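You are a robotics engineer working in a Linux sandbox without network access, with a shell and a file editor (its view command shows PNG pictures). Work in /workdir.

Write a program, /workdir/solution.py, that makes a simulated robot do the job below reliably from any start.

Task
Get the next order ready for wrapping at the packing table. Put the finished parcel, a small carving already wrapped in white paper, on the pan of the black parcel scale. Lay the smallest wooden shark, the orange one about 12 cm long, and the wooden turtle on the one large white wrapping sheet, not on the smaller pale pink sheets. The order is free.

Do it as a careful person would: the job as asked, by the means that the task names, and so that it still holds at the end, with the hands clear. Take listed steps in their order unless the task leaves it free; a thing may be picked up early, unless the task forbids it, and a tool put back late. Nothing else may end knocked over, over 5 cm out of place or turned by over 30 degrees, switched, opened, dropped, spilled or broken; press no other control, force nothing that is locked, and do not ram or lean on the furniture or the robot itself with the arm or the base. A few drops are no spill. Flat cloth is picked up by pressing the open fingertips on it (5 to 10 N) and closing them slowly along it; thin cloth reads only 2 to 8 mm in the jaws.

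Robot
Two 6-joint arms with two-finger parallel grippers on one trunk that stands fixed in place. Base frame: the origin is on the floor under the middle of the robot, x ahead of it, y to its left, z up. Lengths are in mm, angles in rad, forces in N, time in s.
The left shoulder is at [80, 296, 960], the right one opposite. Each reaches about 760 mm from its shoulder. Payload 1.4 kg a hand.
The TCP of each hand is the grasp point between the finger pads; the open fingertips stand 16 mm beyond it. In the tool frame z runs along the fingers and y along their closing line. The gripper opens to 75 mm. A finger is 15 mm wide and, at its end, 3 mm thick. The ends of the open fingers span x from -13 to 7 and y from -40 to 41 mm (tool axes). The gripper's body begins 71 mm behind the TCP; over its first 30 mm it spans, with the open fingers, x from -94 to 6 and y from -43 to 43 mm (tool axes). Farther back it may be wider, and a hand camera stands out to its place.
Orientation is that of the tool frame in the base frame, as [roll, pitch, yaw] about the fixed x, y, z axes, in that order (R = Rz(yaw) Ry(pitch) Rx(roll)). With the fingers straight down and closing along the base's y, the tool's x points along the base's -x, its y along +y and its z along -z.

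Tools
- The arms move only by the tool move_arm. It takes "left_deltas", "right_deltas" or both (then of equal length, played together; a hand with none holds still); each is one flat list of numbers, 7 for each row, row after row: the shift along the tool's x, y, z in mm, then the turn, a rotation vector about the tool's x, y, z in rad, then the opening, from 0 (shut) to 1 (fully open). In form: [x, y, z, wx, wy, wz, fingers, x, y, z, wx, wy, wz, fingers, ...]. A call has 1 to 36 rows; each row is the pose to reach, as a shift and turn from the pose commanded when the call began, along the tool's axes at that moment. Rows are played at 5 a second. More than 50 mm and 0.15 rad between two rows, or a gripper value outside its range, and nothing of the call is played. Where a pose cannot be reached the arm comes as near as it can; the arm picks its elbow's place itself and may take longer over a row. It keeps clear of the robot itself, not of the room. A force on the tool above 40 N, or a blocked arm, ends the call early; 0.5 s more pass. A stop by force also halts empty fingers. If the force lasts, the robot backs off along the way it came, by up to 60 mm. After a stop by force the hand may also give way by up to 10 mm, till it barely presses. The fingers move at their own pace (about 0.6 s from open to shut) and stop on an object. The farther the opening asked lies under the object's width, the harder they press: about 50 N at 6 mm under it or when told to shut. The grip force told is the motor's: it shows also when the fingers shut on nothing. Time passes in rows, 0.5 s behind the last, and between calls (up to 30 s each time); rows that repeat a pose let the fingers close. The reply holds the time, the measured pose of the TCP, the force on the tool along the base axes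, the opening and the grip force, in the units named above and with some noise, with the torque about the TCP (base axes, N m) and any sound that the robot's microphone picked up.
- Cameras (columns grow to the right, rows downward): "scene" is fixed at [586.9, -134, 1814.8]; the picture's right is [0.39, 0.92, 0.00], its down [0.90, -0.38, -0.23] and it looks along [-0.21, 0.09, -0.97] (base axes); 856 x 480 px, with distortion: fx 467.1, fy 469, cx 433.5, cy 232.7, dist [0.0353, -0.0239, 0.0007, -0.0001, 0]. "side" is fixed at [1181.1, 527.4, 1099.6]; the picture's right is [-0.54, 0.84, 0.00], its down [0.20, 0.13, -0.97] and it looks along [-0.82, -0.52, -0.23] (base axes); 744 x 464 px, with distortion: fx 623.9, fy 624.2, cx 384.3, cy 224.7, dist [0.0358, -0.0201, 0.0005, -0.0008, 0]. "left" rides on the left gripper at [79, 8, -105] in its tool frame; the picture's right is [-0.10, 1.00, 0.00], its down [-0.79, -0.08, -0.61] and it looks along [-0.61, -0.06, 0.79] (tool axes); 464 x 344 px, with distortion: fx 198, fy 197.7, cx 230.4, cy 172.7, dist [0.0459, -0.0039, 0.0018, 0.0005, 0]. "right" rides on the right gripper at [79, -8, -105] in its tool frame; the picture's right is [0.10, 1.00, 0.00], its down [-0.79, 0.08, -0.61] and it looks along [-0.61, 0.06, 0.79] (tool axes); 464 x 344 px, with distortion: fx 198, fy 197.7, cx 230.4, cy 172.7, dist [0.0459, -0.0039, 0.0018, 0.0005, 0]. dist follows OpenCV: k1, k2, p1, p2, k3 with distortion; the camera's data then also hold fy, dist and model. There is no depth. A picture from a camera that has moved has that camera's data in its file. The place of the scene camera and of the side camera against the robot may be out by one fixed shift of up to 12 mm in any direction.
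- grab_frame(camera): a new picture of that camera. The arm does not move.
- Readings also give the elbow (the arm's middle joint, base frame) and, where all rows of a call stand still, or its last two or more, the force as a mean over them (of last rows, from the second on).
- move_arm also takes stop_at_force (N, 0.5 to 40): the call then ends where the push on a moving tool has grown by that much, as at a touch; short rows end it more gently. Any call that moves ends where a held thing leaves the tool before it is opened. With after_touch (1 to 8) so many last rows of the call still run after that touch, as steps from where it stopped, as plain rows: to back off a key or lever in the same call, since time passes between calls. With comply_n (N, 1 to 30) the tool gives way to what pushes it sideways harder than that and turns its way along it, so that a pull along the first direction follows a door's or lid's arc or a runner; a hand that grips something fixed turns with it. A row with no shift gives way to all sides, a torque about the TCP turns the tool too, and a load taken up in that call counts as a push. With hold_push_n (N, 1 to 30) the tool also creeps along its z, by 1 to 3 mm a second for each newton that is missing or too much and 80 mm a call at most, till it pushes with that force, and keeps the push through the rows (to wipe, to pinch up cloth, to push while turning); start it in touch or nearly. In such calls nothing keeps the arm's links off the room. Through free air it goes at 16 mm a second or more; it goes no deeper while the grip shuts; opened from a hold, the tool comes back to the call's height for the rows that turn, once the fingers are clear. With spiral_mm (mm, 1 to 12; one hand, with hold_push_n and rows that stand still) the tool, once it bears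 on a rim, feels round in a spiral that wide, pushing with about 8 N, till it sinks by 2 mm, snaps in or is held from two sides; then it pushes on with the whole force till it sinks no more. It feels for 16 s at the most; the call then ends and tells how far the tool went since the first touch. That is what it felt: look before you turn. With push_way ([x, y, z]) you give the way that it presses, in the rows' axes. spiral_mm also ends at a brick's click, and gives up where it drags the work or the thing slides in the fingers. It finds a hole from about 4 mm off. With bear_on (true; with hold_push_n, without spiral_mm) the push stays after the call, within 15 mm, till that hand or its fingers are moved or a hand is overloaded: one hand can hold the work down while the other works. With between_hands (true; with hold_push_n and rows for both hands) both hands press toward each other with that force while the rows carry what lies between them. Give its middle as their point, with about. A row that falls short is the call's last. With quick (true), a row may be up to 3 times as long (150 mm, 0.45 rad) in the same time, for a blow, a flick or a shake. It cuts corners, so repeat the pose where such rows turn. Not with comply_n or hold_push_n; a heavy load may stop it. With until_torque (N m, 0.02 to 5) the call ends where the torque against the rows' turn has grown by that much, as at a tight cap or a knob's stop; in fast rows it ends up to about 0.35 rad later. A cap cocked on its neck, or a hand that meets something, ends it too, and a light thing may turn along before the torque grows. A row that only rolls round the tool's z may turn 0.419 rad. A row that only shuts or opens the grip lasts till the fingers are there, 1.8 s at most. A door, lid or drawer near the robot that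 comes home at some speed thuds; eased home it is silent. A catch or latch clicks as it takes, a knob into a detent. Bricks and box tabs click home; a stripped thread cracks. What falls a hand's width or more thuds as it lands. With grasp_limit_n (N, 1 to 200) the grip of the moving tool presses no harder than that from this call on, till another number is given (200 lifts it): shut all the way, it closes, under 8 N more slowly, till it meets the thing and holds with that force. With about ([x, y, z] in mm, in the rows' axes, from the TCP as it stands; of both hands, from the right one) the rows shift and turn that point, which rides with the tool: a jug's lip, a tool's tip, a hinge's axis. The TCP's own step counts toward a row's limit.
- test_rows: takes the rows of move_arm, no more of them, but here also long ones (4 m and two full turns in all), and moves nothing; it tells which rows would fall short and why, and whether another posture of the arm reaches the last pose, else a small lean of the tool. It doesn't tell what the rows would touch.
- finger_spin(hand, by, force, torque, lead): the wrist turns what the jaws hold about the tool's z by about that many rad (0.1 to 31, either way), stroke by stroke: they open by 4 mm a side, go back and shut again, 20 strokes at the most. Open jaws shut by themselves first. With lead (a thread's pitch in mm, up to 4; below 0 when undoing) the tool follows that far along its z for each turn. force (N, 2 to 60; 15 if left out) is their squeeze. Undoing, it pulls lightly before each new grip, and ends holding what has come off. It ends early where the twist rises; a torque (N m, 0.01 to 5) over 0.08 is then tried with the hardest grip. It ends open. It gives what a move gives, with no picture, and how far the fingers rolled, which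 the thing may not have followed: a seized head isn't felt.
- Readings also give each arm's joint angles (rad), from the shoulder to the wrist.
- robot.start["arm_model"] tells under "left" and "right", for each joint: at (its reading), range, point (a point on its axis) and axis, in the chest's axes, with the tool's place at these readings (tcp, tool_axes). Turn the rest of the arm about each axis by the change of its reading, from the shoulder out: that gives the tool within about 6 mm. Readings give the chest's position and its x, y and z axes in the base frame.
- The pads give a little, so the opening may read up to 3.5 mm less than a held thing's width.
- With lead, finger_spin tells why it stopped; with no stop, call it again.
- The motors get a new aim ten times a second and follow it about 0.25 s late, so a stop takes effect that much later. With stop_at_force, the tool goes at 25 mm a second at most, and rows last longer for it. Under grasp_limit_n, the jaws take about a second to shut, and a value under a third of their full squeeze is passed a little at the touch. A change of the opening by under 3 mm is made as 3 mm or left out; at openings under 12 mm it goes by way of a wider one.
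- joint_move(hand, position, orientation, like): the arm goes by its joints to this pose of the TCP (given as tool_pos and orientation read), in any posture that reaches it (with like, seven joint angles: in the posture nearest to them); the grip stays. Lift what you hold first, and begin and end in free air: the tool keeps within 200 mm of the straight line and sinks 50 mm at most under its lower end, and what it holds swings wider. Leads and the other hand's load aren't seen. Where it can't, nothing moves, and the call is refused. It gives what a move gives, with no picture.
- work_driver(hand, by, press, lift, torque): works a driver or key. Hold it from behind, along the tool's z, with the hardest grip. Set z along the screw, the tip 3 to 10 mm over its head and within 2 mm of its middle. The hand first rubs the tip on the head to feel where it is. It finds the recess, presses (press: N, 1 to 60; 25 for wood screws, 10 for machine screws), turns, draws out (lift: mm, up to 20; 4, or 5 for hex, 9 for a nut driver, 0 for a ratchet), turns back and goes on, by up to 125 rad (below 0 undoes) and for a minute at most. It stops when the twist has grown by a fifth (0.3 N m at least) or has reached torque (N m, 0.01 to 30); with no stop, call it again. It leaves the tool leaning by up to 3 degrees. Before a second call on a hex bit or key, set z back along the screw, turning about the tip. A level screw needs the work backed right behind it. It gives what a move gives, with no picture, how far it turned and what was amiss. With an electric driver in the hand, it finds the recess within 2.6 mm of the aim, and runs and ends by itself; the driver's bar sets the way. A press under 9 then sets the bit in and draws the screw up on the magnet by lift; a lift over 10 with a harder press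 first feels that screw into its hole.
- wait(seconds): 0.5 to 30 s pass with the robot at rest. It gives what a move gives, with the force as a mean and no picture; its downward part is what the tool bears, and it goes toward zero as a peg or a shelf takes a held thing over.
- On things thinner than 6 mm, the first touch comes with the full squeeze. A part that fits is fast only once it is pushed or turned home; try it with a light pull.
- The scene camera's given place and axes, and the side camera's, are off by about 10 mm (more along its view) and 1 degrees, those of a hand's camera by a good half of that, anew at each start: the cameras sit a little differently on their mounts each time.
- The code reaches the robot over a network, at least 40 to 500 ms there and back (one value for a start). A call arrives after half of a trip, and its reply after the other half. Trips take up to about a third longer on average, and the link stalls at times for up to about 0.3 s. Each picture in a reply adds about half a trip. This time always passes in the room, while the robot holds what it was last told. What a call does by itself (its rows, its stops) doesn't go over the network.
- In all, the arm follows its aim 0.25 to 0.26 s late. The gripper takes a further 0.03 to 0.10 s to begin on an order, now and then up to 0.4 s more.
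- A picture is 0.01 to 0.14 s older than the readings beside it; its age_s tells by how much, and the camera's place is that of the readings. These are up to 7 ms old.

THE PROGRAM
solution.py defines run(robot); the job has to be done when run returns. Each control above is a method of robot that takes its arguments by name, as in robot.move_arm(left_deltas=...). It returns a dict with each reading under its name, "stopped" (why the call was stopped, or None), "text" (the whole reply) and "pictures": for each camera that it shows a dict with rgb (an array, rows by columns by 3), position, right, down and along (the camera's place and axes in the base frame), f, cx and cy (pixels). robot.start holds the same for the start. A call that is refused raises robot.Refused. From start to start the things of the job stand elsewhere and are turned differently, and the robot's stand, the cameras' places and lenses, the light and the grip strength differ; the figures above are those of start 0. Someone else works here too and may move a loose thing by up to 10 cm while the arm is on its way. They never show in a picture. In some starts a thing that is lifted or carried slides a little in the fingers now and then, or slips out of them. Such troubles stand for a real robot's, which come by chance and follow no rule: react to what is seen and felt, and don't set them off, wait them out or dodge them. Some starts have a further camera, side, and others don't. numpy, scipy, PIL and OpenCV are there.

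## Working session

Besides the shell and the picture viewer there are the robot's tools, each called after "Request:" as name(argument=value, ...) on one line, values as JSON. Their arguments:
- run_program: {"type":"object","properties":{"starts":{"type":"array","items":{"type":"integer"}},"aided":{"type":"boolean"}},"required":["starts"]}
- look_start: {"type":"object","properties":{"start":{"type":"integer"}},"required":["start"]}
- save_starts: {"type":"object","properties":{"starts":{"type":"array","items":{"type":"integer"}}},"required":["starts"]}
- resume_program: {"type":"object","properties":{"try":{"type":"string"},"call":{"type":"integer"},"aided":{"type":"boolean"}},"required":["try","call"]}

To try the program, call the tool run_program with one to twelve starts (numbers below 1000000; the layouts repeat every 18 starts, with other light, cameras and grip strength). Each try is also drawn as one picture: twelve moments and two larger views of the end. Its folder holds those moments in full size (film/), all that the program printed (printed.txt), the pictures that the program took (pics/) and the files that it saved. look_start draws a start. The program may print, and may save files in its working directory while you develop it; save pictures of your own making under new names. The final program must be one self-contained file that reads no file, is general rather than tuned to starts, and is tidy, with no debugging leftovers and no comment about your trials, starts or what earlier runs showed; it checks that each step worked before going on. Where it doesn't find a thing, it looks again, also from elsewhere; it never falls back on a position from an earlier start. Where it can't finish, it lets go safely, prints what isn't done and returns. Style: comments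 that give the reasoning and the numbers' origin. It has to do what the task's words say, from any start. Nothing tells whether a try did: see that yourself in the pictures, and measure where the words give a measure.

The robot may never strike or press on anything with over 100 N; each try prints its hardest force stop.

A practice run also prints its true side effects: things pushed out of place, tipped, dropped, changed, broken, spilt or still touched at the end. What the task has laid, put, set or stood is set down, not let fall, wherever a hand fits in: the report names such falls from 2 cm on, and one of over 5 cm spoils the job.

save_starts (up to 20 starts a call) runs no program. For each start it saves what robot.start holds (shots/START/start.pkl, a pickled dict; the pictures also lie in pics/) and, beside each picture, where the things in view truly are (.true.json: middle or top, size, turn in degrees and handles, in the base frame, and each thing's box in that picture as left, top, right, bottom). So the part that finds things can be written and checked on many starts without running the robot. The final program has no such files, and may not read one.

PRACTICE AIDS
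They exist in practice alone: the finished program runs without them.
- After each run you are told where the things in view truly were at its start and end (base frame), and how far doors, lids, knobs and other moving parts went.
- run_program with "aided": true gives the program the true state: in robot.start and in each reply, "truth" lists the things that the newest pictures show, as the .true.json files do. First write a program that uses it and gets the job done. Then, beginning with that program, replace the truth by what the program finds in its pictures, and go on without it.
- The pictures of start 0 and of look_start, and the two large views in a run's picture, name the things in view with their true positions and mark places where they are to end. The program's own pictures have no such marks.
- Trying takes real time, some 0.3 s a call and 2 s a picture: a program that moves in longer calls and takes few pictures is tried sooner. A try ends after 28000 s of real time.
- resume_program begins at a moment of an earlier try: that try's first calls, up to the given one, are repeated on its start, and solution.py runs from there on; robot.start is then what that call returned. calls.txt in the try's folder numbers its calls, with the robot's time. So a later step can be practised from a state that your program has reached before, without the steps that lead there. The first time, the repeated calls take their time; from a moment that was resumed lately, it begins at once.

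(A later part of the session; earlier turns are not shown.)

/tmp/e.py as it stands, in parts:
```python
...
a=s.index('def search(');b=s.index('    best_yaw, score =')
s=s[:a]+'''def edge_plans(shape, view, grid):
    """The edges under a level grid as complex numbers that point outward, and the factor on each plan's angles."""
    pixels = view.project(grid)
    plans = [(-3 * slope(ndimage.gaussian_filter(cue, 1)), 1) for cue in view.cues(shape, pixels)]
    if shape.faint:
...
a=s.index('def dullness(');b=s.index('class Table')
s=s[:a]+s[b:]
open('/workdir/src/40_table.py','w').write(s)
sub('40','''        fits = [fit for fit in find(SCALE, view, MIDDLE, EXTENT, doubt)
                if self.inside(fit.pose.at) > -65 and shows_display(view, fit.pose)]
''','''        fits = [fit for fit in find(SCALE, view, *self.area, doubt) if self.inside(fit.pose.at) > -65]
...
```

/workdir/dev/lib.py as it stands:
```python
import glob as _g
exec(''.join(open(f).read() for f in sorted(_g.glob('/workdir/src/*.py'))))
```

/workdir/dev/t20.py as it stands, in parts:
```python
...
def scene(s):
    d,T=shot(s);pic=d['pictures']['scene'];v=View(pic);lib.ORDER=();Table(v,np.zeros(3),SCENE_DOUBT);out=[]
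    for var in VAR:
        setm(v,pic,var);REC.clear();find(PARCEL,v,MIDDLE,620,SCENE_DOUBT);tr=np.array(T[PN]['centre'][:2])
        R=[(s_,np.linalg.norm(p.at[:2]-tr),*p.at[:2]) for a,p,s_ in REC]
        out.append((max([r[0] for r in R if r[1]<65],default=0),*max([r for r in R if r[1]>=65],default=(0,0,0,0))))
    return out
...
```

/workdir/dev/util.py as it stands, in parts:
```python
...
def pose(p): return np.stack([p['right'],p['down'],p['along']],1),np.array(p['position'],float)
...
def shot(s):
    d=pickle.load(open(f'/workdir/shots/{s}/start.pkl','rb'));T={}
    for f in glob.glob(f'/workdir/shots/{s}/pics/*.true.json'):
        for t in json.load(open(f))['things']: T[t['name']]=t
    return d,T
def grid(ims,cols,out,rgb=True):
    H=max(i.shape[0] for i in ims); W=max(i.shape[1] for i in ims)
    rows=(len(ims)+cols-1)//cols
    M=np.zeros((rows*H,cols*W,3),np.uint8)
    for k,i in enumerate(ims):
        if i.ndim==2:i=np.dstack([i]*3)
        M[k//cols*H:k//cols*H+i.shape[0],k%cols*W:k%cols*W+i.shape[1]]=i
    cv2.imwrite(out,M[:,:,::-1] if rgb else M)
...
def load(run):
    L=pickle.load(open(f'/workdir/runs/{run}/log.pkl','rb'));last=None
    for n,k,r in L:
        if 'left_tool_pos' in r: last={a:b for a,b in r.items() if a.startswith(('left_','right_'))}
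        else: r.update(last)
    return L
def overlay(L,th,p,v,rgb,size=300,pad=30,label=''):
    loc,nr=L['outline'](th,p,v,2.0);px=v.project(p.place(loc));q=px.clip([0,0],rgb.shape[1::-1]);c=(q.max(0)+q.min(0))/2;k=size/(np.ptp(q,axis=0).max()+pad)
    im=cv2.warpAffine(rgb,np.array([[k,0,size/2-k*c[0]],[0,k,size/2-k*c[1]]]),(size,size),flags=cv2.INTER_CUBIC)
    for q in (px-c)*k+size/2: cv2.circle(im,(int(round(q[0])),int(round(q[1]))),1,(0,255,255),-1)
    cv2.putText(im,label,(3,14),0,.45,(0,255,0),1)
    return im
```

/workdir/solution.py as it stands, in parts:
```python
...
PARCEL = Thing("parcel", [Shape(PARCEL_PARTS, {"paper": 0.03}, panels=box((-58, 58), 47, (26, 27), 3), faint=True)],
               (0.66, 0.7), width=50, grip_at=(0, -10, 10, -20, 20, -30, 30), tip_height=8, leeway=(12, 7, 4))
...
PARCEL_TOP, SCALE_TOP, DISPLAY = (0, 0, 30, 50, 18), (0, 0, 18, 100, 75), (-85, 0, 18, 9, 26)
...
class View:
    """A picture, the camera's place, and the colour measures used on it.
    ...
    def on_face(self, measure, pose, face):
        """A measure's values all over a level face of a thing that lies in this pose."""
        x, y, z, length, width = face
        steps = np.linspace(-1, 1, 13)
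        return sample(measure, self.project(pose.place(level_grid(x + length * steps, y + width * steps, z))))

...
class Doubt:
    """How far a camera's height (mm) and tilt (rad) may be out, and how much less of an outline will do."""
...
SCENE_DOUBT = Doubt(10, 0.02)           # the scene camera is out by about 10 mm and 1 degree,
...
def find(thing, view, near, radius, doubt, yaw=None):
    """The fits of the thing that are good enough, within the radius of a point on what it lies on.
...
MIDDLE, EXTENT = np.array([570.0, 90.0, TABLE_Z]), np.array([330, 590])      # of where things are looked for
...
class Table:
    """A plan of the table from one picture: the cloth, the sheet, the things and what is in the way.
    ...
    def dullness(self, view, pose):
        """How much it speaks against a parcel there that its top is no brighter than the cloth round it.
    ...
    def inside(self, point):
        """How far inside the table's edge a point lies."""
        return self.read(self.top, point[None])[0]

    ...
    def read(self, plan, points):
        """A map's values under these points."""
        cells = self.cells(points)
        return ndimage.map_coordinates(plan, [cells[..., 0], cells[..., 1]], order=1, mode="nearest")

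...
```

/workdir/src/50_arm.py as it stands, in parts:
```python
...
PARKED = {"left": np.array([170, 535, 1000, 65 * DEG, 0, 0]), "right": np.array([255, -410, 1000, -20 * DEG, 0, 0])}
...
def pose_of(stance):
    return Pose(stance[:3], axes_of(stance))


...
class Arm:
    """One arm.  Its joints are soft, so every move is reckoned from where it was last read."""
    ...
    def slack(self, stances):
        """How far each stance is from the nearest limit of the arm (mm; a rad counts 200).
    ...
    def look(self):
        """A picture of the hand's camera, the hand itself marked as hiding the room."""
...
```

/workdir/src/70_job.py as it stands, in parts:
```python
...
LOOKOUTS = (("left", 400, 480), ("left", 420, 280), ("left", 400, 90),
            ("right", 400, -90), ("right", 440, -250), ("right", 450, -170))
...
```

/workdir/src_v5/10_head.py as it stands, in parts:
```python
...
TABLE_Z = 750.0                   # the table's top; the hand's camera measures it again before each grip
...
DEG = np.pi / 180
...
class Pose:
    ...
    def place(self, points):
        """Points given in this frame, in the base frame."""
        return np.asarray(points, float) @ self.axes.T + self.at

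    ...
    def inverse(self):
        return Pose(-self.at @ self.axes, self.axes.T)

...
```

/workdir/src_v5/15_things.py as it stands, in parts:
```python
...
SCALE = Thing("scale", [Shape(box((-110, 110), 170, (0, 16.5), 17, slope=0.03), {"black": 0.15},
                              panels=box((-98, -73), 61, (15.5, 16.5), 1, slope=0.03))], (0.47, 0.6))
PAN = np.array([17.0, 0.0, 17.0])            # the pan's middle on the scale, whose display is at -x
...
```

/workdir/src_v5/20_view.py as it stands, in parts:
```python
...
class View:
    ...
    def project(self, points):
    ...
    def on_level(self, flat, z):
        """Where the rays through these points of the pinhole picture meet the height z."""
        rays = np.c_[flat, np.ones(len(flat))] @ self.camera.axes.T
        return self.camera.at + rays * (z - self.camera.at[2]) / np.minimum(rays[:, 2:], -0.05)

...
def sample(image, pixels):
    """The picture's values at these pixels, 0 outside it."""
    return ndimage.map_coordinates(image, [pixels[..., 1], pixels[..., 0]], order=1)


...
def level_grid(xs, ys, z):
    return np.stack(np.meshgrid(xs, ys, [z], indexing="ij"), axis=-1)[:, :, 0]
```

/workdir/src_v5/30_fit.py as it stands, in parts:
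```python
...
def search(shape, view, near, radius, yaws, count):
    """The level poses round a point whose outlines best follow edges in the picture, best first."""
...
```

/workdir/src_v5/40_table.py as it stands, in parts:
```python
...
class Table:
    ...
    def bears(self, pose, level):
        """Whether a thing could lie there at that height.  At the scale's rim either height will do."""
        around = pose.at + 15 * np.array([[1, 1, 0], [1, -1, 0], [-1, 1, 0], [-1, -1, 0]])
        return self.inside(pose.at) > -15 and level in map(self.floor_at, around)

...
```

View /tmp/a.png

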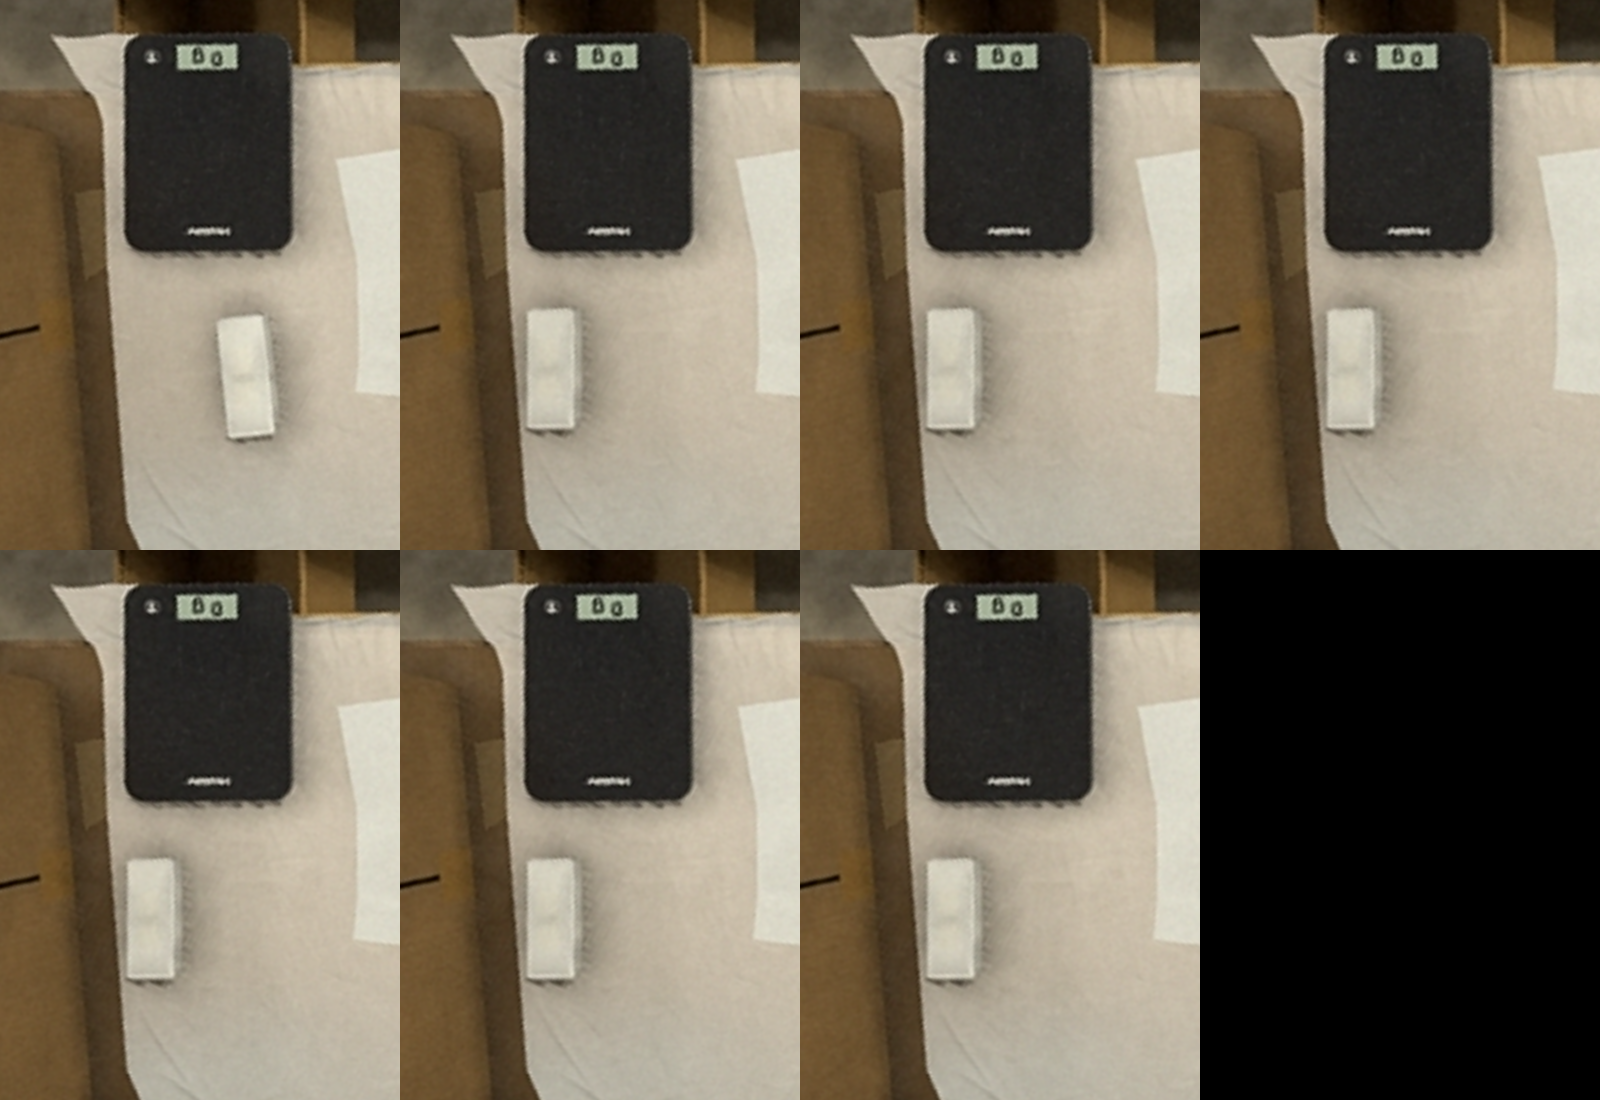

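View /tmp/b.png

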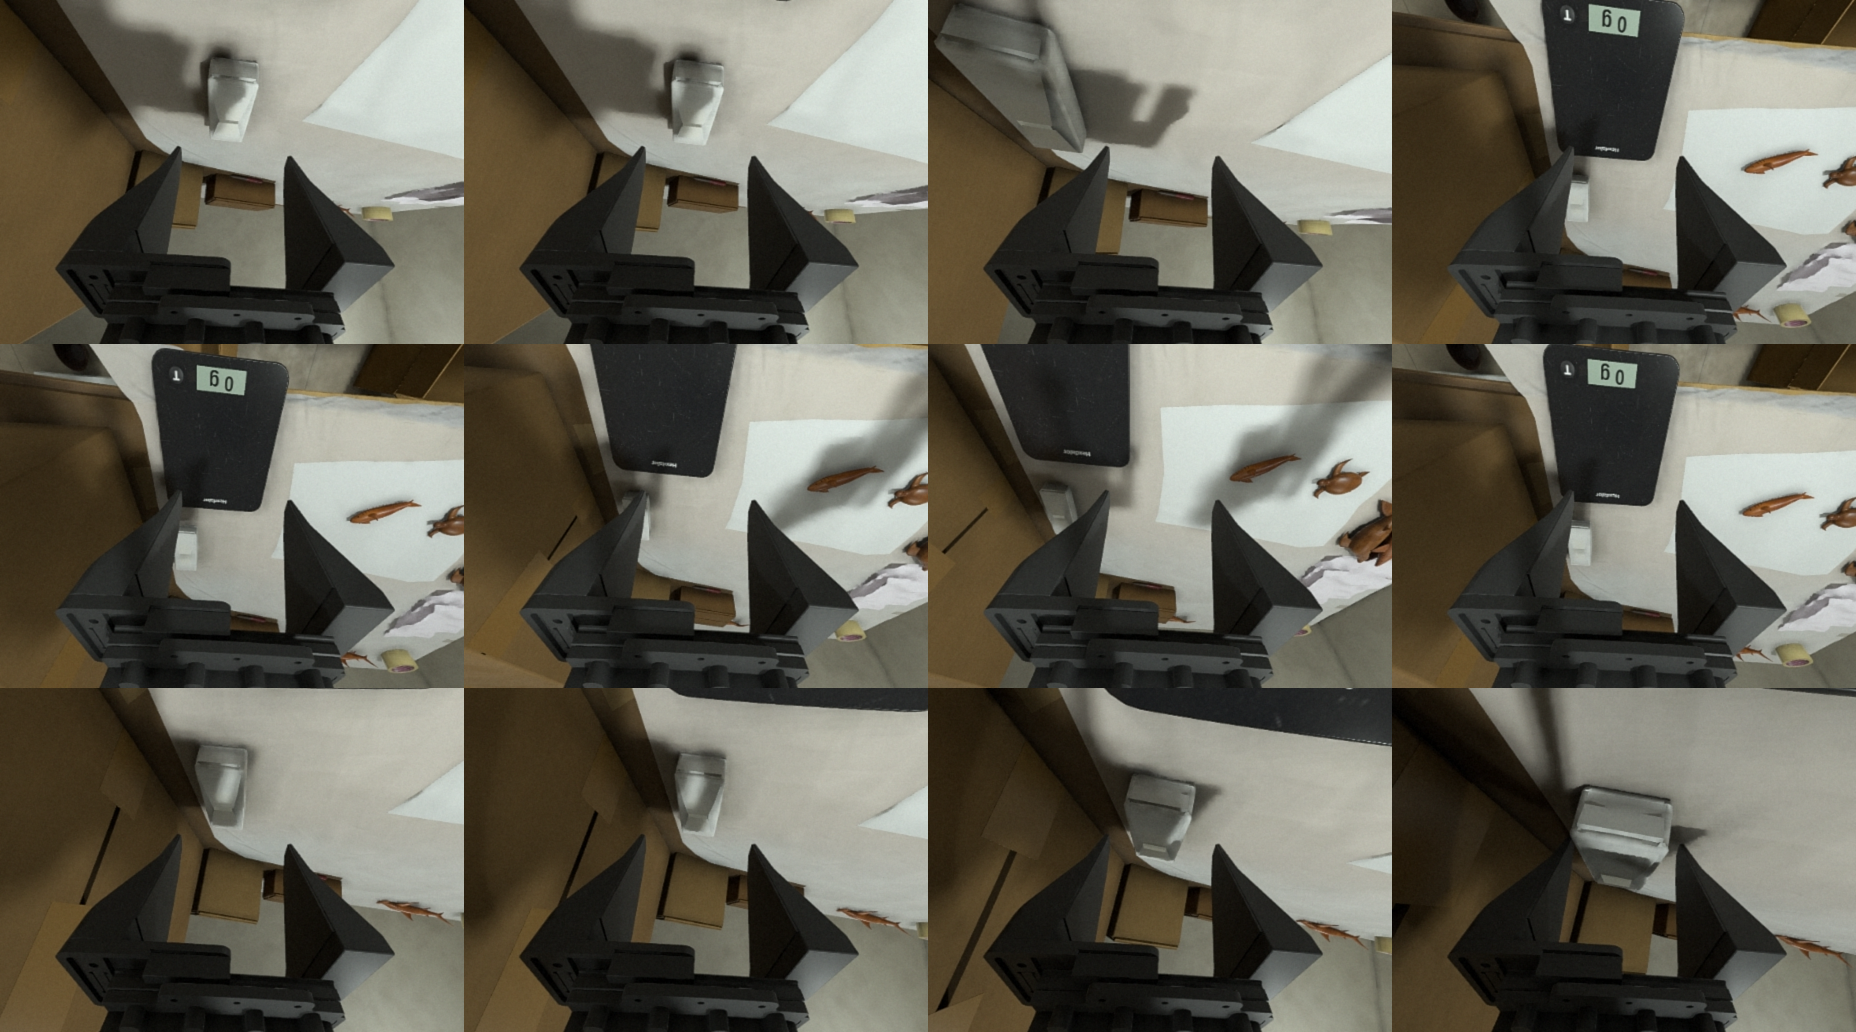

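```bash
cd /workdir; export OMP_NUM_THREADS=1 OPENBLAS_NUM_THREADS=1; cat > dev/d305b.py <<'E'
import sys,os; sys.path.insert(0,'/workdir/dev')
from util import *
L={}; exec(open('/workdir/solution.py').read(),L); globals().update({k:v for k,v in L.items() if not k.startswith('__')})
D='/workdir/runs/026_start305/pics/'
def pic(n):
    p=json.load(open(D+n+'.json')); p['rgb']=cv2.imread(D+n+'.png')[:,:,::-1].copy(); return p
t=None; ims=[]
for n in ('005','027','081','132','139','146','179'):
    p=pic(n+'_scene'); v=View(p); t=Table(v,SCENE_DOUBT,t)
    print(n)
    fits=find(PARCEL,v,MIDDLE,EXTENT,Doubt(10,.02,.15)); done=[]
    for f in sorted(fits,reverse=True):
        if any(np.linalg.norm(f.pose.at-d)<25 for d in done): continue
        done.append(f.pose.at)
        top, around = v.on_face(v.light, f.pose, PARCEL_TOP), v.on_face(v.light, f.pose, (0, 0, 0, 110, 110))
        print('   ',round(f.share,2),f.pose.at.round(),round(np.degrees(f.pose.yaw)),'darker %.3f'%(max(np.percentile(around, 75), -0.35) - np.median(top)),'inside %.0f'%t.inside(f.pose.at),'dull',t.dullness(v,f.pose),'paper %.3f'%(np.median(v.on_face(v.paper,f.pose,PARCEL_TOP))-np.percentile(v.on_face(v.paper,f.pose,(0,0,0,110,110)),60)))
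        if n=='132': ims.append(overlay(L,PARCEL.shapes[0],f.pose,v,p['rgb'],400,60,'%.2f'%f.share))
grid(ims,4,'/tmp/a.png')
E
python dev/d305b.py; cat dev/sv.py; ls shots | wc -l; cat build.sh
```

```text
005
    0.98 [ 676. -253.  753.] 6 darker -0.111 inside 141 dull 0.0 paper 0.049
    0.59 [ 877. -314.  749.] -134 darker 0.079 inside 30 dull 0.25 paper 0.023
    0.59 [782. 364. 752.] 83 darker 0.004 inside 147 dull 0.0 paper 0.007
    0.56 [652. 300. 750.] -162 darker 0.704 inside 265 dull 1.0 paper -0.153
    0.55 [413.  -9. 753.] -83 darker 0.103 inside 79 dull 0.25 paper -0.055
027
    0.71 [ 668. -349.  755.] 175 darker -0.124 inside 47 dull 0.0 paper 0.051
    0.64 [655. 295. 749.] 7 darker 0.441 inside 268 dull 1.0 paper -0.048
    0.62 [783. 363. 752.] 83 darker 0.002 inside 147 dull 0.0 paper 0.006
    0.61 [672. -83. 752.] 85 darker 0.008 inside 308 dull 0.0 paper 0.001
    0.59 [ 877. -313.  749.] 46 darker 0.072 inside 30 dull 0.25 paper 0.022
    0.56 [412.  -7. 753.] -83 darker 0.102 inside 78 dull 0.25 paper -0.051
081
    0.73 [ 668. -350.  754.] -5 darker -0.122 inside 46 dull 0.0 paper 0.051
    0.59 [653. 300. 750.] -162 darker 0.732 inside 264 dull 1.0 paper -0.174
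    0.58 [ 864. -320.  750.] 36 darker 0.045 inside 35 dull 0.25 paper 0.025
132
    0.77 [379. 512. 746.] 92 darker 0.056 inside 30 dull 0.25 paper 0.047
    0.69 [652. 291. 751.] 5 darker 0.367 inside 272 dull 0.0 paper -0.030
    0.6 [ 668. -351.  758.] 179 darker -0.117 inside 45 dull 0.0 paper 0.050
    0.57 [ 869. -318.  749.] -142 darker 0.054 inside 33 dull 0.25 paper 0.024
    0.52 [411.  11. 752.] -84 darker 0.093 inside 77 dull 0.25 paper -0.038
139
    0.76 [379. 512. 747.] -91 darker 0.054 inside 30 dull 0.25 paper 0.047
    0.67 [653. 291. 750.] 6 darker 0.359 inside 272 dull 0.0 paper -0.029
    0.65 [ 667. -352.  758.] 0 darker -0.116 inside 44 dull 0.0 paper 0.049
    0.6 [ 867. -319.  750.] 35 darker 0.049 inside 34 dull 0.25 paper 0.023
146
    0.73 [379. 512. 746.] -89 darker 0.052 inside 30 dull 0.25 paper 0.047
    0.66 [653. 291. 751.] 6 darker 0.366 inside 272 dull 0.0 paper -0.030
    0.64 [671. -86. 750.] -97 darker 0.009 inside 307 dull 0.0 paper 0.001
    0.62 [ 668. -351.  757.] -1 darker -0.119 inside 44 dull 0.0 paper 0.050
    0.62 [ 866. -320.  749.] 35 darker 0.047 inside 34 dull 0.25 paper 0.024
179
    0.78 [380. 511. 748.] 91 darker 0.052 inside 31 dull 0.25 paper 0.047
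    0.77 [ 668. -349.  754.] -5 darker -0.121 inside 47 dull 0.0 paper 0.050
    0.64 [ 867. -319.  750.] 36 darker 0.049 inside 34 dull 0.25 paper 0.024
    0.6 [ 890. -298.  750.] -132 darker 0.098 inside 26 dull 0.25 paper 0.020
"""sv.py [code] : scene detection over the saved pictures"""
import sys;sys.path.insert(0,'/workdir/dev')
from util import *
import lib
from lib import *
from multiprocessing import Pool
S=pickle.load(open('/workdir/dev/scene.pkl','rb'))
for c in sys.argv[1:]: exec(c,lib.__dict__)
REC=[];f0=lib.find
def rec(th,v,near,r,d,*a):
    o=f0(th,v,near,r,Doubt(d.height,d.tilt,1),*a);REC.extend((th,f,near[2]) for f in o);return [f for f in o if f.share>th.least_share[v.close]-d.lenience]
lib.find=rec
def one(c):
    REC.clear();T=c['truth'];v=lib.View(c['pic']);t=lib.Table(v,lib.SCENE_DOUBT);out={}
    for th in (SCALE,*lib.ORDER):
        if th.name not in T: continue
        tr=np.array(T[th.name]['centre'][:2]);R=[(np.linalg.norm(f.pose.at[:2]-tr),f.share-(t.dullness(v,f.pose) if th is PARCEL else 0),f.pose.at) for a,f,z in REC if a is th and (t.inside(f.pose.at)>-65 if th is SCALE else t.bears(f.pose,z))]
        fa=max([(s,*at[:2].astype(int)) for d,s,at in R if d>=65],default=(0,0,0))
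        out[th.name]=(max([s for d,s,_ in R if d<65],default=0),fa[0],th in t.poses and np.linalg.norm(t.poses[th].at[:2]-tr)<65,*fa[1:])
    out['sheet']=t.sheet is not None
    return c['name'].replace('_start','_'),out
if __name__=='__main__':
    with Pool(2) as p: res=p.map(one,S)
    pickle.dump(res,open('/workdir/dev/sv.pkl','wb'))
    for n,g in product(('scale','parcel','shark','turtle'),'s0'):
        a=np.array([o[n] for k,o in res if n in o and k[0]==g],float);nm=[k for k,o in res if n in o and k[0]==g]
        if not nm: continue
        print(n,'found',int(a[:,2].sum()),'of',len(a),'true low',*[f'{nm[i]}:{a[i,0]:.2f}' for i in np.argsort(a[:,0])[:5]],'\n    false high',*[f'{nm[i]}:{a[i,1]:.2f}@{a[i,3]:.0f},{a[i,4]:.0f}' for i in np.argsort(-a[:,1])[:5]])
    print('no sheet',[k for k,o in res if not o['sheet']])
58
#!/bin/bash
cd /workdir
if [ "$1" = dev ]; then cat src/*.py dev/devwrap.py > solution.py
elif [ "$1" = stress ]; then (cat src/*.py; echo "STRESS=$2"; cat dev/stress.py dev/devwrap.py) > solution.py
else cat src/*.py > solution.py; fi
python -c "import ast;ast.parse(open('/workdir/solution.py').read())" && wc -l solution.py
```

```bash
cd /workdir; export OMP_NUM_THREADS=1 OPENBLAS_NUM_THREADS=1; cat dev/lib.py | head -20; python - <<'E'
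import pickle,glob,collections
S=pickle.load(open('/workdir/dev/scene.pkl','rb'))
print(len(S),S[0].keys(),[c['name'] for c in S][::8]); print(S[0]['truth'].keys(), S[0]['truth']['parcel'])
print(collections.Counter(d.split('/')[3][:3] for d in glob.glob('/workdir/runs/*/pics/*_scene.png')))
E
python - <<'E'
import sys;sys.path.insert(0,'/workdir/dev')
from util import *
for s in range(18):
    d,T=shot(s); print(s,*[(k[:14],np.round(t.get('centre',t.get('top'))[:2]).astype(int).tolist(),round(t.get('yaw',0))) for k,t in T.items() if 'carving' in k or k=='parcel scale'])
E
```

```text
import glob as _g
exec(''.join(open(f).read() for f in sorted(_g.glob('/workdir/src/*.py'))))
344 dict_keys(['name', 'pic', 'truth']) ['s0', 's8', 's16', 's24', 's32', 's40', 's48', 's56', '007_start2#5', '007_start7#126', '008_start0#111', '008_start3#48', '008_start6#5', '009_start10#5', '009_start11#115', '009_start13#135', '009_start15#130', '009_start17#116', '009_start8#115', '010_start12#81', '010_start2#81', '010_start8#69', '011_start21#5', '011_start23#101', '011_start24#122', '011_start28#171', '012_start20#21', '012_start21#47', '012_start22#53', '012_start25#94', '012_start27#33', '012_start29#70', '012_start30#158', '012_start32#153', '013_start30#4', '013_start38#38', '013_start56#5', '014_start38#4', '014_start47#5', '015_start101#4', '015_start102#148', '015_start25#100', '015_start30#48']
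dict_keys(['parcel', 'shark', 'sheet', 'turtle', 'scale']) {'name': 'carving wrapped in paper', 'centre': [634.0, -265.0, 766.0], 'size': [120.0, 50.0, 32.0], 'yaw': 22.0, 'tilt': 0, 'foot_top_z': [750.0, 782.0], 'box': [11, 203, 77, 243]}
Counter({'009': 82, '012': 79, '015': 60, '020': 53, '017': 51, '026': 50, '019': 49, '011': 49, '016': 45, '010': 37, '018': 36, '008': 35, '013': 34, '007': 29, '023': 27, '024': 25, '025': 22, '014': 20, '021': 17, '003': 15, '006': 8, '022': 2, '002': 2})
0 ('carving wrappe', [634, -265], 22) ('wooden orange ', [451, 328], 2) ('wooden turtle ', [448, 418], 173) ('parcel scale', [430, -300], -90) ('wooden pale sh', [652, 352], 18) ('wooden humpbac', [666, 329], 19) ('wooden dark sh', [675, 387], 7)
1 ('carving wrappe', [642, -261], -169) ('wooden orange ', [401, 328], 2) ('wooden turtle ', [409, 421], -18) ('parcel scale', [380, -300], -90) ('wooden pale sh', [602, 352], 18) ('wooden humpbac', [616, 329], 19) ('wooden dark sh', [625, 387], 7)
2 ('carving wrappe', [610, -335], 151) ('wooden orange ', [402, 343], 119) ('wooden turtle ', [370, 485], -169) ('parcel scale', [380, -300], -90) ('wooden pale sh', [602, 352], 18) ('wooden humpbac', [616, 329], 19)
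3 ('carving wrappe', [635, -240], 179) ('wooden orange ', [468, 316], 167) ('wooden turtle ', [563, 519], -128) ('parcel scale', [430, -300], -90) ('wooden pale sh', [652, 352], 18) ('wooden humpbac', [666, 329], 19)
4 ('carving wrappe', [572, -299], 174) ('wooden orange ', [390, 354], -102) ('wooden turtle ', [392, 530], 41) ('parcel scale', [380, -300], -90) ('wooden humpbac', [616, 329], 19) ('wooden pale sh', [602, 352], 18)
5 ('carving wrappe', [662, -203], -32) ('wooden orange ', [412, 379], -110) ('wooden turtle ', [410, 525], -90) ('parcel scale', [430, -250], -90) ('wooden humpbac', [666, 379], 19) ('wooden pale sh', [652, 402], 18) ('wooden dark sh', [675, 437], 7)
6 ('carving wrappe', [591, -298], 176) ('wooden orange ', [416, 316], -177) ('wooden turtle ', [380, 442], -6) ('parcel scale', [380, -300], -90) ('wooden humpbac', [616, 329], 19) ('wooden pale sh', [602, 352], 18) ('wooden dark sh', [625, 387], 7)
7 ('carving wrappe', [620, -237], 130) ('wooden orange ', [434, 316], -151) ('wooden turtle ', [557, 518], 42) ('parcel scale', [430, -300], -90) ('wooden pale sh', [652, 352], 18) ('wooden humpbac', [666, 329], 19) ('wooden dark sh', [675, 387], 7)
8 ('carving wrappe', [705, -290], -29) ('wooden orange ', [438, 333], 62) ('wooden turtle ', [446, 502], 80) ('parcel scale', [430, -300], -90) ('wooden pale sh', [652, 352], 18) ('wooden humpbac', [666, 329], 19) ('wooden dark sh', [675, 387], 7)
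9 ('carving wrappe', [622, -343], -42) ('wooden orange ', [451, 410], 132) ('wooden turtle ', [589, 513], 166) ('parcel scale', [430, -300], -90)
10 ('carving wrappe', [579, -326], -88) ('wooden orange ', [388, 372], 10) ('wooden turtle ', [395, 468], -80) ('parcel scale', [380, -300], -90) ('wooden pale sh', [602, 352], 18) ('wooden humpbac', [616, 329], 19) ('wooden dark sh', [625, 387], 7)
11 ('carving wrappe', [642, -313], 148) ('wooden orange ', [409, 375], 119) ('wooden turtle ', [493, 524], -104) ('parcel scale', [430, -300], -90) ('wooden pale sh', [652, 352], 18) ('wooden humpbac', [666, 329], 19)
12 ('carving wrappe', [577, -217], 162) ('wooden orange ', [379, 341], 21) ('wooden turtle ', [348, 461], -4) ('parcel scale', [380, -300], -90) ('wooden pale sh', [602, 352], 18) ('wooden humpbac', [616, 329], 19) ('wooden dark sh', [625, 387], 7)
13 ('carving wrappe', [641, -248], -51) ('wooden orange ', [456, 342], -24) ('wooden turtle ', [471, 529], -71) ('parcel scale', [430, -300], -90) ('wooden pale sh', [652, 352], 18) ('wooden humpbac', [666, 329], 19) ('wooden dark sh', [675, 387], 7)
14 ('carving wrappe', [627, -222], 163) ('wooden orange ', [369, 357], 18) ('wooden turtle ', [415, 502], 71) ('parcel scale', [380, -300], -90) ('wooden pale sh', [602, 352], 18) ('wooden humpbac', [616, 329], 19) ('wooden dark sh', [625, 387], 7)
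15 ('carving wrappe', [568, -299], -92) ('wooden orange ', [362, 366], 175) ('wooden turtle ', [384, 499], 62) ('parcel scale', [380, -300], -90) ('wooden pale sh', [602, 352], 18) ('wooden humpbac', [616, 329], 19)
16 ('carving wrappe', [569, -237], 136) ('wooden orange ', [368, 306], -1) ('wooden turtle ', [382, 467], -32) ('parcel scale', [380, -300], -90) ('wooden pale sh', [602, 352], 18) ('wooden humpbac', [616, 329], 19) ('wooden dark sh', [625, 387], 7)
17 ('carving wrappe', [665, -262], -175) ('wooden orange ', [400, 387], 77) ('wooden turtle ', [438, 530], -38) ('parcel scale', [430, -300], -90)
```

```bash
cd /workdir; export OMP_NUM_THREADS=1 OPENBLAS_NUM_THREADS=1; cat > dev/pc.py <<'E'
"""all parcel candidates of the scene camera, with features"""
import sys;sys.path.insert(0,'/workdir/dev')
from util import *
import lib
from lib import *
from multiprocessing import Pool
S=pickle.load(open('/workdir/dev/scene.pkl','rb'))
for f in sorted(glob.glob('/workdir/runs/0*/pics/*_scene.png')):
    run=f.split('/')[3]; n=f.split('/')[-1][:3]
    if run[:3]>='016' and n!='000': S.append(dict(name=f'{run}#{n}',file=f,truth=None))
lib.ORDER=()
def getpic(c):
    if 'pic' in c: return c['pic']
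    p=json.load(open(c['file'][:-3]+'json')); p['rgb']=cv2.imread(c['file'])[:,:,::-1].copy(); return p
def one(c):
    v=lib.View(getpic(c));t=lib.Table(v,lib.SCENE_DOUBT);D=Doubt(10,.02,.2)
    fits=[f for f in find(PARCEL,v,MIDDLE,EXTENT,D) if t.bears(f.pose,TABLE_Z)]
    if SCALE in t.poses:
        pan=t.poses[SCALE].place(PAN); fits+=[f for f in find(PARCEL,v,pan,130,D) if t.bears(f.pose,pan[2])]
    out=[]
    for f in sorted(fits,reverse=True):
        if any(np.linalg.norm(f.pose.at-o['at'])<15 for o in out): continue
        face=(0,0,0,110,110)
        out.append(dict(share=f.share,at=f.pose.at,axes=f.pose.axes,inside=t.inside(f.pose.at),dull=t.dullness(v,f.pose),
            top=v.on_face(v.light,f.pose,PARCEL_TOP),around=v.on_face(v.light,f.pose,face),
            ptop=v.on_face(v.paper,f.pose,PARCEL_TOP),paround=v.on_face(v.paper,f.pose,face),
            sheet=t.read(t.sheet,f.pose.at[None])[0] if t.sheet is not None else -999))
    return dict(name=c['name'],file=c.get('file'),truth=c['truth'],pan=pan if SCALE in t.poses else None,cands=out)
if __name__=='__main__':
    with Pool(2) as p: res=p.map(one,S,4)
    pickle.dump(res,open('/workdir/dev/pc.pkl','wb')); print(len(res))
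E
time python dev/pc.py
```

```text
Still running in the background as job /tmp/bash_jobs.1000/7913d887c07e (pid 9859).
```

```bash
cd /workdir; export OMP_NUM_THREADS=1 OPENBLAS_NUM_THREADS=1; cat > dev/cov.py <<'E'
import sys;sys.path.insert(0,'/workdir/dev')
from util import *
import lib
from lib import *
d,T=shot(0)
class R:
    start=d
    def grab_frame(s,camera): return {'pictures':{camera:d['pictures'][camera]}}
arms={s:Arm(R(),s) for s in PARKED}
for a in arms.values(): a.eye=a.reading.inverse()@View(d['pictures'][a.side]).camera; a.eye_share=9
xs,ys=np.arange(300,820,10.),np.arange(-400,680,10.)
G=level_grid(xs,ys,TABLE_Z+15)
ring=np.array([[np.cos(a)*r,np.sin(a)*r,0] for a in np.arange(12)*np.pi/6 for r in (30,55)])
def cover(side,st):
    a=arms[side]; a.reading=pose_of(st); v=a.look()
    c=v.on_level(np.array([[0,-0.35]]),TABLE_Z)[0]
    f=sample(v.clear,v.project(G[...,None,:]+ring)).mean(-1)
    return f*(np.abs(G-c)[...,:2].max(-1)<250),a.slack(st),c
if __name__=='__main__':
    LO=eval(sys.argv[1]) if len(sys.argv)>1 else [(*l,5) for l in LOOKOUTS]
    best=0
    for side,x,y,lean,*yaw in LO:
        f,s,c=cover(side,np.array([x,y,TABLE_Z+220,(yaw or [0])[0]*DEG,lean*DEG,0])); print(side,x,y,lean,'slack %.0f'%s,c); best=np.maximum(best,f)
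    print('    ',''.join(str(abs(int(y))//100) if y%100==0 else ' ' for y in ys))
    for x,row in list(zip(xs,best))[::2]: print('%4d'%x,''.join('#' if v>.95 else '+' if v>.8 else '.' if v>.5 else ' ' for v in row))
E
python dev/cov.py; python dev/cov.py "[('left',400,480,5),('left',420,280,5),('left',400,90,5),('right',400,-90,5),('right',440,-250,5),('right',560,-290,25),('right',520,-100,25),('left',540,480,25)]"
```

```text
left 400 480 5 slack 36 [449.44 476.57 750.  ]
left 420 280 5 slack 47 [469.44 276.57 750.  ]
left 400 90 5 slack 28 [449.44  86.57 750.  ]
right 400 -90 5 slack 28 [448.86 -86.99 750.  ]
right 440 -250 5 slack 37 [ 488.86 -246.99  750.  ]
right 450 -170 5 slack 20 [ 498.86 -166.99  750.  ]
     4         3         2         1         0         1         2         3         4         5         6       
 300                                                                                                             
 320                            ...........................            ..............                            
 340                     .......++++..................+++++......   ...++++.............................         
 360         ................+++####++++++++++++++++++#####+++......+++####+++++++++++++++++++++++...............
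 380     .....++++++++++++++++###############################++++++++############################++++++++++++++++
 400 .......++++#################################################################################################
 420 +++++++#####################################################################################################
 440 ############################################################################################################
 460 ############################################################################################################
 480 ############################################################################################################
 500 ###############################################################################################++++++++#####
 520 #########################################################++################+++++##############+++++.++++####
 540 #########################################################+++##############+++++.++###########+.........+++##
 560 #########################################+###########++##...++############......+++##########+...........+++
 580 ##########++#############################++##########++++...+++###########......+++##########+......   ...++
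 600 #####++#++++#########################++##++##########++.+...+++#########+#......++###########+....       ...
 620 ###++++++.++##########################+++++##########++.....++##########++.....+++###########+...          .
 640 #+++......++##########################++++###########+++...+++##########++.....++###########+++..           
 660 ++.... ...++###########################+++############++...++###########+++...+++############++...          
 680 ....   ..+++############################+#############+++.+++############++...++#############+++..          
 700 ..    ...++####################++...                   ...++#############+++..                              
 720       ..+++####################+++..                                                                        
 740               ..+++#############++...                                                                       
 760                                                                                                             
 780                                                                                                             
 800                                                                                                             
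left 400 480 5 slack 36 [449.44 476.57 750.  ]
left 420 280 5 slack 47 [469.44 276.57 750.  ]
left 400 90 5 slack 28 [449.44  86.57 750.  ]
right 400 -90 5 slack 28 [448.86 -86.99 750.  ]
right 440 -250 5 slack 37 [ 488.86 -246.99  750.  ]
right 560 -290 25 slack 31 [ 709.48 -285.68  750.  ]
right 520 -100 25 slack 24 [669.48 -95.68 750.  ]
left 540 480 25 slack 16 [690.22 475.24 750.  ]
     4         3         2         1         0         1         2         3         4         5         6       
 300                                                                                                             
 320                            ...........................            ..............                            
 340                     .......++++..................+++++......   ...++++.............................         
 360         ................+++####++++++++++++++++++#####+++......+++####+++++++++++++++++++++++...............
 380     .....++++++++++++++++###############################++++++++############################++++++++++++++++
 400 .......++++#################################################################################################
 420 +++++++#####################################################################################################
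 440 ############################################################################################################
 460 ############################################################################################################
 480 ############################################################################################################
 500 ###############################################################################################++++++++#####
 520 #########################################################++################+++++##############+++++.++++####
 540 #++++++##################################++##############+++##############+++++.++###########+.........+++##
 560 ++++.++##############+#+##++#########################++##...++############+++++++++##########+...........+++
 580 +......###++###########################################++...+++##############################+++++++++....++
 600 +++++++#################################################+...+++######################################+++++++
 620 ########################################################....++##############################################
 640 ########################################################...+++##############################################
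 660 ########################################################...++###############################################
 680 ########################################################+.+++###############################################
 700 ########################################################..++################################################
 720 ########################################################       #############################################
 740 ########################################################       #############################################
 760 ##########################################+++++++++#####       #############################################
 780 #######################################+#+++++..++++####       #####++++++++#####################++++++++###
 800 +++####################++##############+++.........+++##       ###+++++++++++#################+#++++++++++##<string>:873: RuntimeWarning: Mean of empty slice.
numpy/_core/_methods.py:136: RuntimeWarning: invalid value encountered in divide
  ret = um.true_divide(
<string>:873: RuntimeWarning: Mean of empty slice.
numpy/_core/_methods.py:136: RuntimeWarning: invalid value encountered in divide
  ret = um.true_divide(
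```

```bash
cd /workdir; export OMP_NUM_THREADS=1 OPENBLAS_NUM_THREADS=1; python -W ignore dev/cov.py "[('left',400,480,5),('left',520,520,25),('left',420,280,5),('left',400,90,5),('left',510,90,25),('right',400,-90,5),('right',440,-250,5),('right',560,-270,25)]"; python -W ignore dev/cov.py "[('left',400,480,5),('left',500,550,25),('left',420,280,5),('left',400,90,5),('right',500,-50,25),('right',400,-90,5),('right',440,-250,5),('right',540,-280,30)]"
```

```text
left 400 480 5 slack 36 [449.44 476.57 750.  ]
left 520 520 25 slack 16 [670.22 515.24 750.  ]
left 420 280 5 slack 47 [469.44 276.57 750.  ]
left 400 90 5 slack 28 [449.44  86.57 750.  ]
left 510 90 25 slack 28 [660.22  85.24 750.  ]
right 400 -90 5 slack 28 [448.86 -86.99 750.  ]
right 440 -250 5 slack 37 [ 488.86 -246.99  750.  ]
right 560 -270 25 slack 30 [ 709.48 -265.68  750.  ]
     4         3         2         1         0         1         2         3         4         5         6       
 300                                                                                                             
 320                            ...........................            ..............                            
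 340                     .......++++..................+++++......   ...++++.............................         
 360         ................+++####++++++++++++++++++#####+++......+++####+++++++++++++++++++++++...............
 380     .....++++++++++++++++###############################++++++++############################++++++++++++++++
 400 .......++++#################################################################################################
 420 +++++++#####################################################################################################
 440 ############################################################################################################
 460 ############################################################################################################
 480 ############################################################################################################
 500 ###############################################################################################++++++++#####
 520 #########################################################++################+++++##############+++++.++++####
 540 #++++++##################################++##############+++##############++++++++###########+.........+++##
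 560 ++++.++##############+#+##############################+##+++++###############################+++++++++++++++
 580 +......###++#########+++#################################################################################+++
 600 +++++++#++++################################################################################################
 620 +###########################################################################################################
 640 ############################################################################################################
 660 ############################################################################################################
 680 ############################################################################################################
 700 ############################################################################################################
 720 ############################################################################################################
 740 ###########################################################++#+#############################################
 760 #########################################################+++++.++++#######++++++#####################+++++++
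 780 #######################################+###############+++.++....++#######+++++++#################+#++++++++
 800 +++++####################+++++++++#####+###############++..........#######....+..++###############++........
left 400 480 5 slack 36 [449.44 476.57 750.  ]
left 500 550 25 slack 18 [650.22 545.24 750.  ]
left 420 280 5 slack 47 [469.44 276.57 750.  ]
left 400 90 5 slack 28 [449.44  86.57 750.  ]
right 500 -50 25 slack 18 [649.48 -45.68 750.  ]
right 400 -90 5 slack 28 [448.86 -86.99 750.  ]
right 440 -250 5 slack 37 [ 488.86 -246.99  750.  ]
right 540 -280 30 slack 68 [ 723.68 -275.02  750.  ]
     4         3         2         1         0         1         2         3         4         5         6       
 300                                                                                                             
 320                            ...........................            ..............                            
 340                     .......++++..................+++++......   ...++++.............................         
 360         ................+++####++++++++++++++++++#####+++......+++####+++++++++++++++++++++++...............
 380     .....++++++++++++++++###############################++++++++############################++++++++++++++++
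 400 .......++++#################################################################################################
 420 +++++++#####################################################################################################
 440 ############################################################################################################
 460 ############################################################################################################
 480 ############################################################################################################
 500 ###############################################################################################++++++++#####
 520 #########################################################++################+++++##############+++++.++++####
 540 #++++++###################################################++#################################+++++++++++++##
 560 ++++.++##############+######################################++##############################################
 580 +......###++#################################################++#############################################
 600 +++++++#+++##################################################++#############################################
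 620 #############################################################+##############################################
 640 #############################################################+##############################################
 660 ############################################################################################################
 680 ############################################################################################################
 700 ############################################################################################################
 720 #############################################################         ######################################
 740 ###############################################+++++++++#####         #####++++++++#####################++++
 760 ############################################+#+++++..++++####         ###+++++++++++#################+#+++++
 780 ############################################+++.........+++##         ##+++......+..++###############++.....
 800 ############################################+++...........+++         +++...........+++##############++.....
```

```bash
cd /workdir; export OMP_NUM_THREADS=1 OPENBLAS_NUM_THREADS=1; cat /tmp/bash_jobs.1000/7913d887c07e/std*; cat > dev/pa.py <<'E'
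import sys,re;sys.path.insert(0,'/workdir/dev')
from util import *
res=pickle.load(open('/workdir/dev/pc.pkl','rb'))
P0={}
for s in range(18):
    d,T=shot(s); P0[s]=np.array(T['carving wrapped in paper']['centre'][:2])
for r in res:
    for c in r['cands']:
        c['darker']=max(np.percentile(c['around'],75),-.35)-np.median(c['top'])
        c['dark2']=np.percentile(c['around'],75)-np.median(c['top'])
    if r['truth'] is not None:
        if 'parcel' not in r['truth']: r['skip']=True; continue
        tr=np.array(r['truth']['parcel']['centre'][:2])
        for c in r['cands']: c['d']=np.linalg.norm(c['at'][:2]-tr)
    else:
        s=int(re.search(r'start(\d+)',r['name'])[1])%18
        # the best bright fit near the start, the pan or the way between
        ok=[c for c in r['cands'] if c['at'][1]<-90 and 330<c['at'][0]<800 and (c['darker']<-.04 or c['share']>.8)]
        tr=max(ok,key=lambda c:c['share']-c['dull'])['at'][:2] if ok else np.array([0,0])
        for c in r['cands']: c['d']=np.linalg.norm(c['at'][:2]-tr)
res=[r for r in res if not r.get('skip')]
def report(score,least,n=8):
    tv=[];fv=[]
    for r in res:
        t=[(score(c),c) for c in r['cands'] if c['d']<45]; f=[(score(c),c) for c in r['cands'] if c['d']>=65]
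        t=max(t,key=lambda x:x[0]) if t else (0,None); f=max(f,key=lambda x:x[0]) if f else (0,None)
        tv.append((t[0],r['name'],t[1],f[0])); fv.append((f[0],r['name'],f[1],t[0]))
    fmt=lambda v:'   %.2f %s other %.2f '%(v[0],v[1],v[3])+('' if v[2] is None else 'share %.2f at %s darker %.3f inside %.0f sheet %.0f top %.2f'%(v[2]['share'],v[2]['at'].round(),v[2]['darker'],v[2]['inside'],v[2]['sheet'],np.median(v[2]['top'])))
    print('missed',sum(v[0]<=least for v in tv),'wrong',sum(v[0]>max(least,v[3]) for v in fv),'false above',sum(v[0]>least for v in fv),'of',len(tv))
    if n:
        print('true low');[print(fmt(v)) for v in sorted(tv,key=lambda v:v[0])[:n]]
        print('false high');[print(fmt(v)) for v in sorted(fv,key=lambda v:-v[0])[:n]]
if __name__=='__main__':
    report(lambda c:c['share']-c['dull'],.66,22)
    import matplotlib; matplotlib.use('Agg'); import matplotlib.pyplot as plt
    A=[(c['darker'],c['share'],c['d']<45,c['inside']<95) for r in res for c in r['cands'] if c['d']<45 and c is max([x for x in r['cands'] if x['d']<45],key=lambda x:x['share']) or c['d']>=65]
    A=np.array(A,float);plt.figure(figsize=(12,7))
    for m,col in (((A[:,2]==0)&(A[:,3]==0),'r'),((A[:,2]==0)&(A[:,3]==1),'orange'),(A[:,2]==1,'g')): plt.plot(A[m,0].clip(-.35,.6),A[m,1],'.',color=col,ms=4)
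    plt.grid();plt.savefig('/tmp/a.png')
E
python dev/pa.py
```

```text
real	17m20.172s
user	33m39.919s
sys	0m6.482s
660
missed 22 wrong 3 false above 52 of 660
true low
   0.00 s42 other 0.63 
   0.00 008_start6#5 other 0.51 
   0.00 008_start6#43 other 0.34 
   0.00 008_start6#81 other 0.40 
   0.00 008_start6#115 other 0.40 
   0.00 009_start14#44 other 0.54 
   0.00 009_start14#64 other 0.54 
   0.00 009_start14#103 other 0.54 
   0.00 009_start14#137 other 0.58 
   0.00 013_start42#4 other 0.64 
   0.00 014_start42#4 other 0.64 
   0.00 015_start103#5 other 0.34 
   0.00 015_start103#63 other 0.34 
   0.00 015_start103#110 other 0.63 
   0.00 015_start103#156 other 0.33 
   0.60 026_start305#132 other 0.69 share 0.60 at [ 668. -351.  758.] darker -0.117 inside 45 sheet -205 top 0.01
   0.62 026_start305#146 other 0.66 share 0.62 at [ 668. -351.  757.] darker -0.119 inside 44 sheet -206 top 0.01
   0.63 s6 other 0.45 share 0.63 at [ 592. -267.  749.] darker -0.104 inside 111 sheet -999 top 0.05
   0.64 026_start307#193 other 0.37 share 0.64 at [ 385. -281.  794.] darker -0.250 inside 110 sheet -128 top 0.02
   0.64 026_start307#058 other 0.00 share 0.64 at [ 385. -281.  793.] darker -0.264 inside 110 sheet -128 top 0.03
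   0.64 026_start307#128 other 0.54 share 0.64 at [ 385. -281.  793.] darker -0.250 inside 110 sheet -128 top 0.02
   0.65 026_start305#139 other 0.67 share 0.65 at [ 667. -352.  758.] darker -0.116 inside 44 sheet -207 top 0.01
false high
   0.79 007_start7#78 other 0.86 share 0.79 at [ 364. -297.  778.] darker -0.255 inside 75 sheet -134 top 0.02
   0.78 007_start7#44 other 0.86 share 0.78 at [ 363. -297.  777.] darker -0.264 inside 74 sheet -147 top 0.02
   0.77 014_start42#136 other 0.95 share 0.77 at [ 617. -110.  750.] darker 0.006 inside 292 sheet 29 top 0.07
   0.74 s36 other 0.97 share 0.74 at [462. 246. 754.] darker -0.126 inside 134 sheet -44 top 0.17
   0.74 009_start11#115 other 0.81 share 0.74 at [660. -74. 755.] darker 0.012 inside 313 sheet 25 top 0.06
   0.74 010_start8#69 other 0.85 share 0.74 at [893. 305. 750.] darker 0.021 inside 162 sheet -194 top 0.05
   0.73 007_start7#112 other 0.86 share 0.73 at [ 363. -297.  777.] darker -0.270 inside 74 sheet -134 top 0.03
   0.73 017_start115#207 other 0.73 share 0.73 at [883. 289. 747.] darker 0.015 inside 169 sheet -196 top 0.05
   0.73 s26 other 0.85 share 0.73 at [760. 461. 753.] darker -0.037 inside 133 sheet -207 top 0.18
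   0.73 s8 other 0.85 share 0.73 at [893. 305. 750.] darker 0.018 inside 163 sheet -195 top 0.06
   0.72 013_start26#86 other 0.94 share 0.72 at [761. 462. 752.] darker -0.032 inside 133 sheet -197 top 0.18
   0.70 009_start8#189 other 0.85 share 0.70 at [893. 305. 750.] darker 0.018 inside 163 sheet -193 top 0.04
   0.70 024_start205#117 other 0.74 share 0.70 at [787. 366. 754.] darker -0.065 inside 48 sheet -126 top 0.06
   0.69 009_start8#5 other 0.86 share 0.69 at [893. 304. 751.] darker 0.018 inside 164 sheet -192 top 0.05
   0.69 026_start305#132 other 0.60 share 0.69 at [652. 291. 751.] darker 0.367 inside 272 sheet -21 top -0.25
   0.68 023_start134#110 other 0.99 share 0.68 at [789. 450. 751.] darker -0.030 inside 126 sheet -206 top 0.16
   0.68 025_start205#118 other 0.74 share 0.68 at [787. 366. 755.] darker -0.064 inside 49 sheet -119 top 0.06
   0.68 010_start8#5 other 0.86 share 0.68 at [893. 304. 751.] darker 0.019 inside 164 sheet -192 top 0.05
   0.68 011_start8#5 other 0.86 share 0.68 at [893. 304. 751.] darker 0.019 inside 164 sheet -192 top 0.05
   0.68 011_start8#153 other 0.79 share 0.68 at [893. 305. 749.] darker 0.019 inside 162 sheet -193 top 0.04
   0.68 024_start205#067 other 0.74 share 0.68 at [789. 365. 757.] darker -0.066 inside 47 sheet -119 top 0.07
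   0.68 010_start8#113 other 0.86 share 0.68 at [893. 305. 751.] darker 0.016 inside 163 sheet -193 top 0.05Traceback (most recent call last):
  File "/workdir/dev/pa.py", line 35, in <module>
    import matplotlib; matplotlib.use('Agg'); import matplotlib.pyplot as plt
    ^^^^^^^^^^^^^^^^^
ModuleNotFoundError: No module named 'matplotlib'
```

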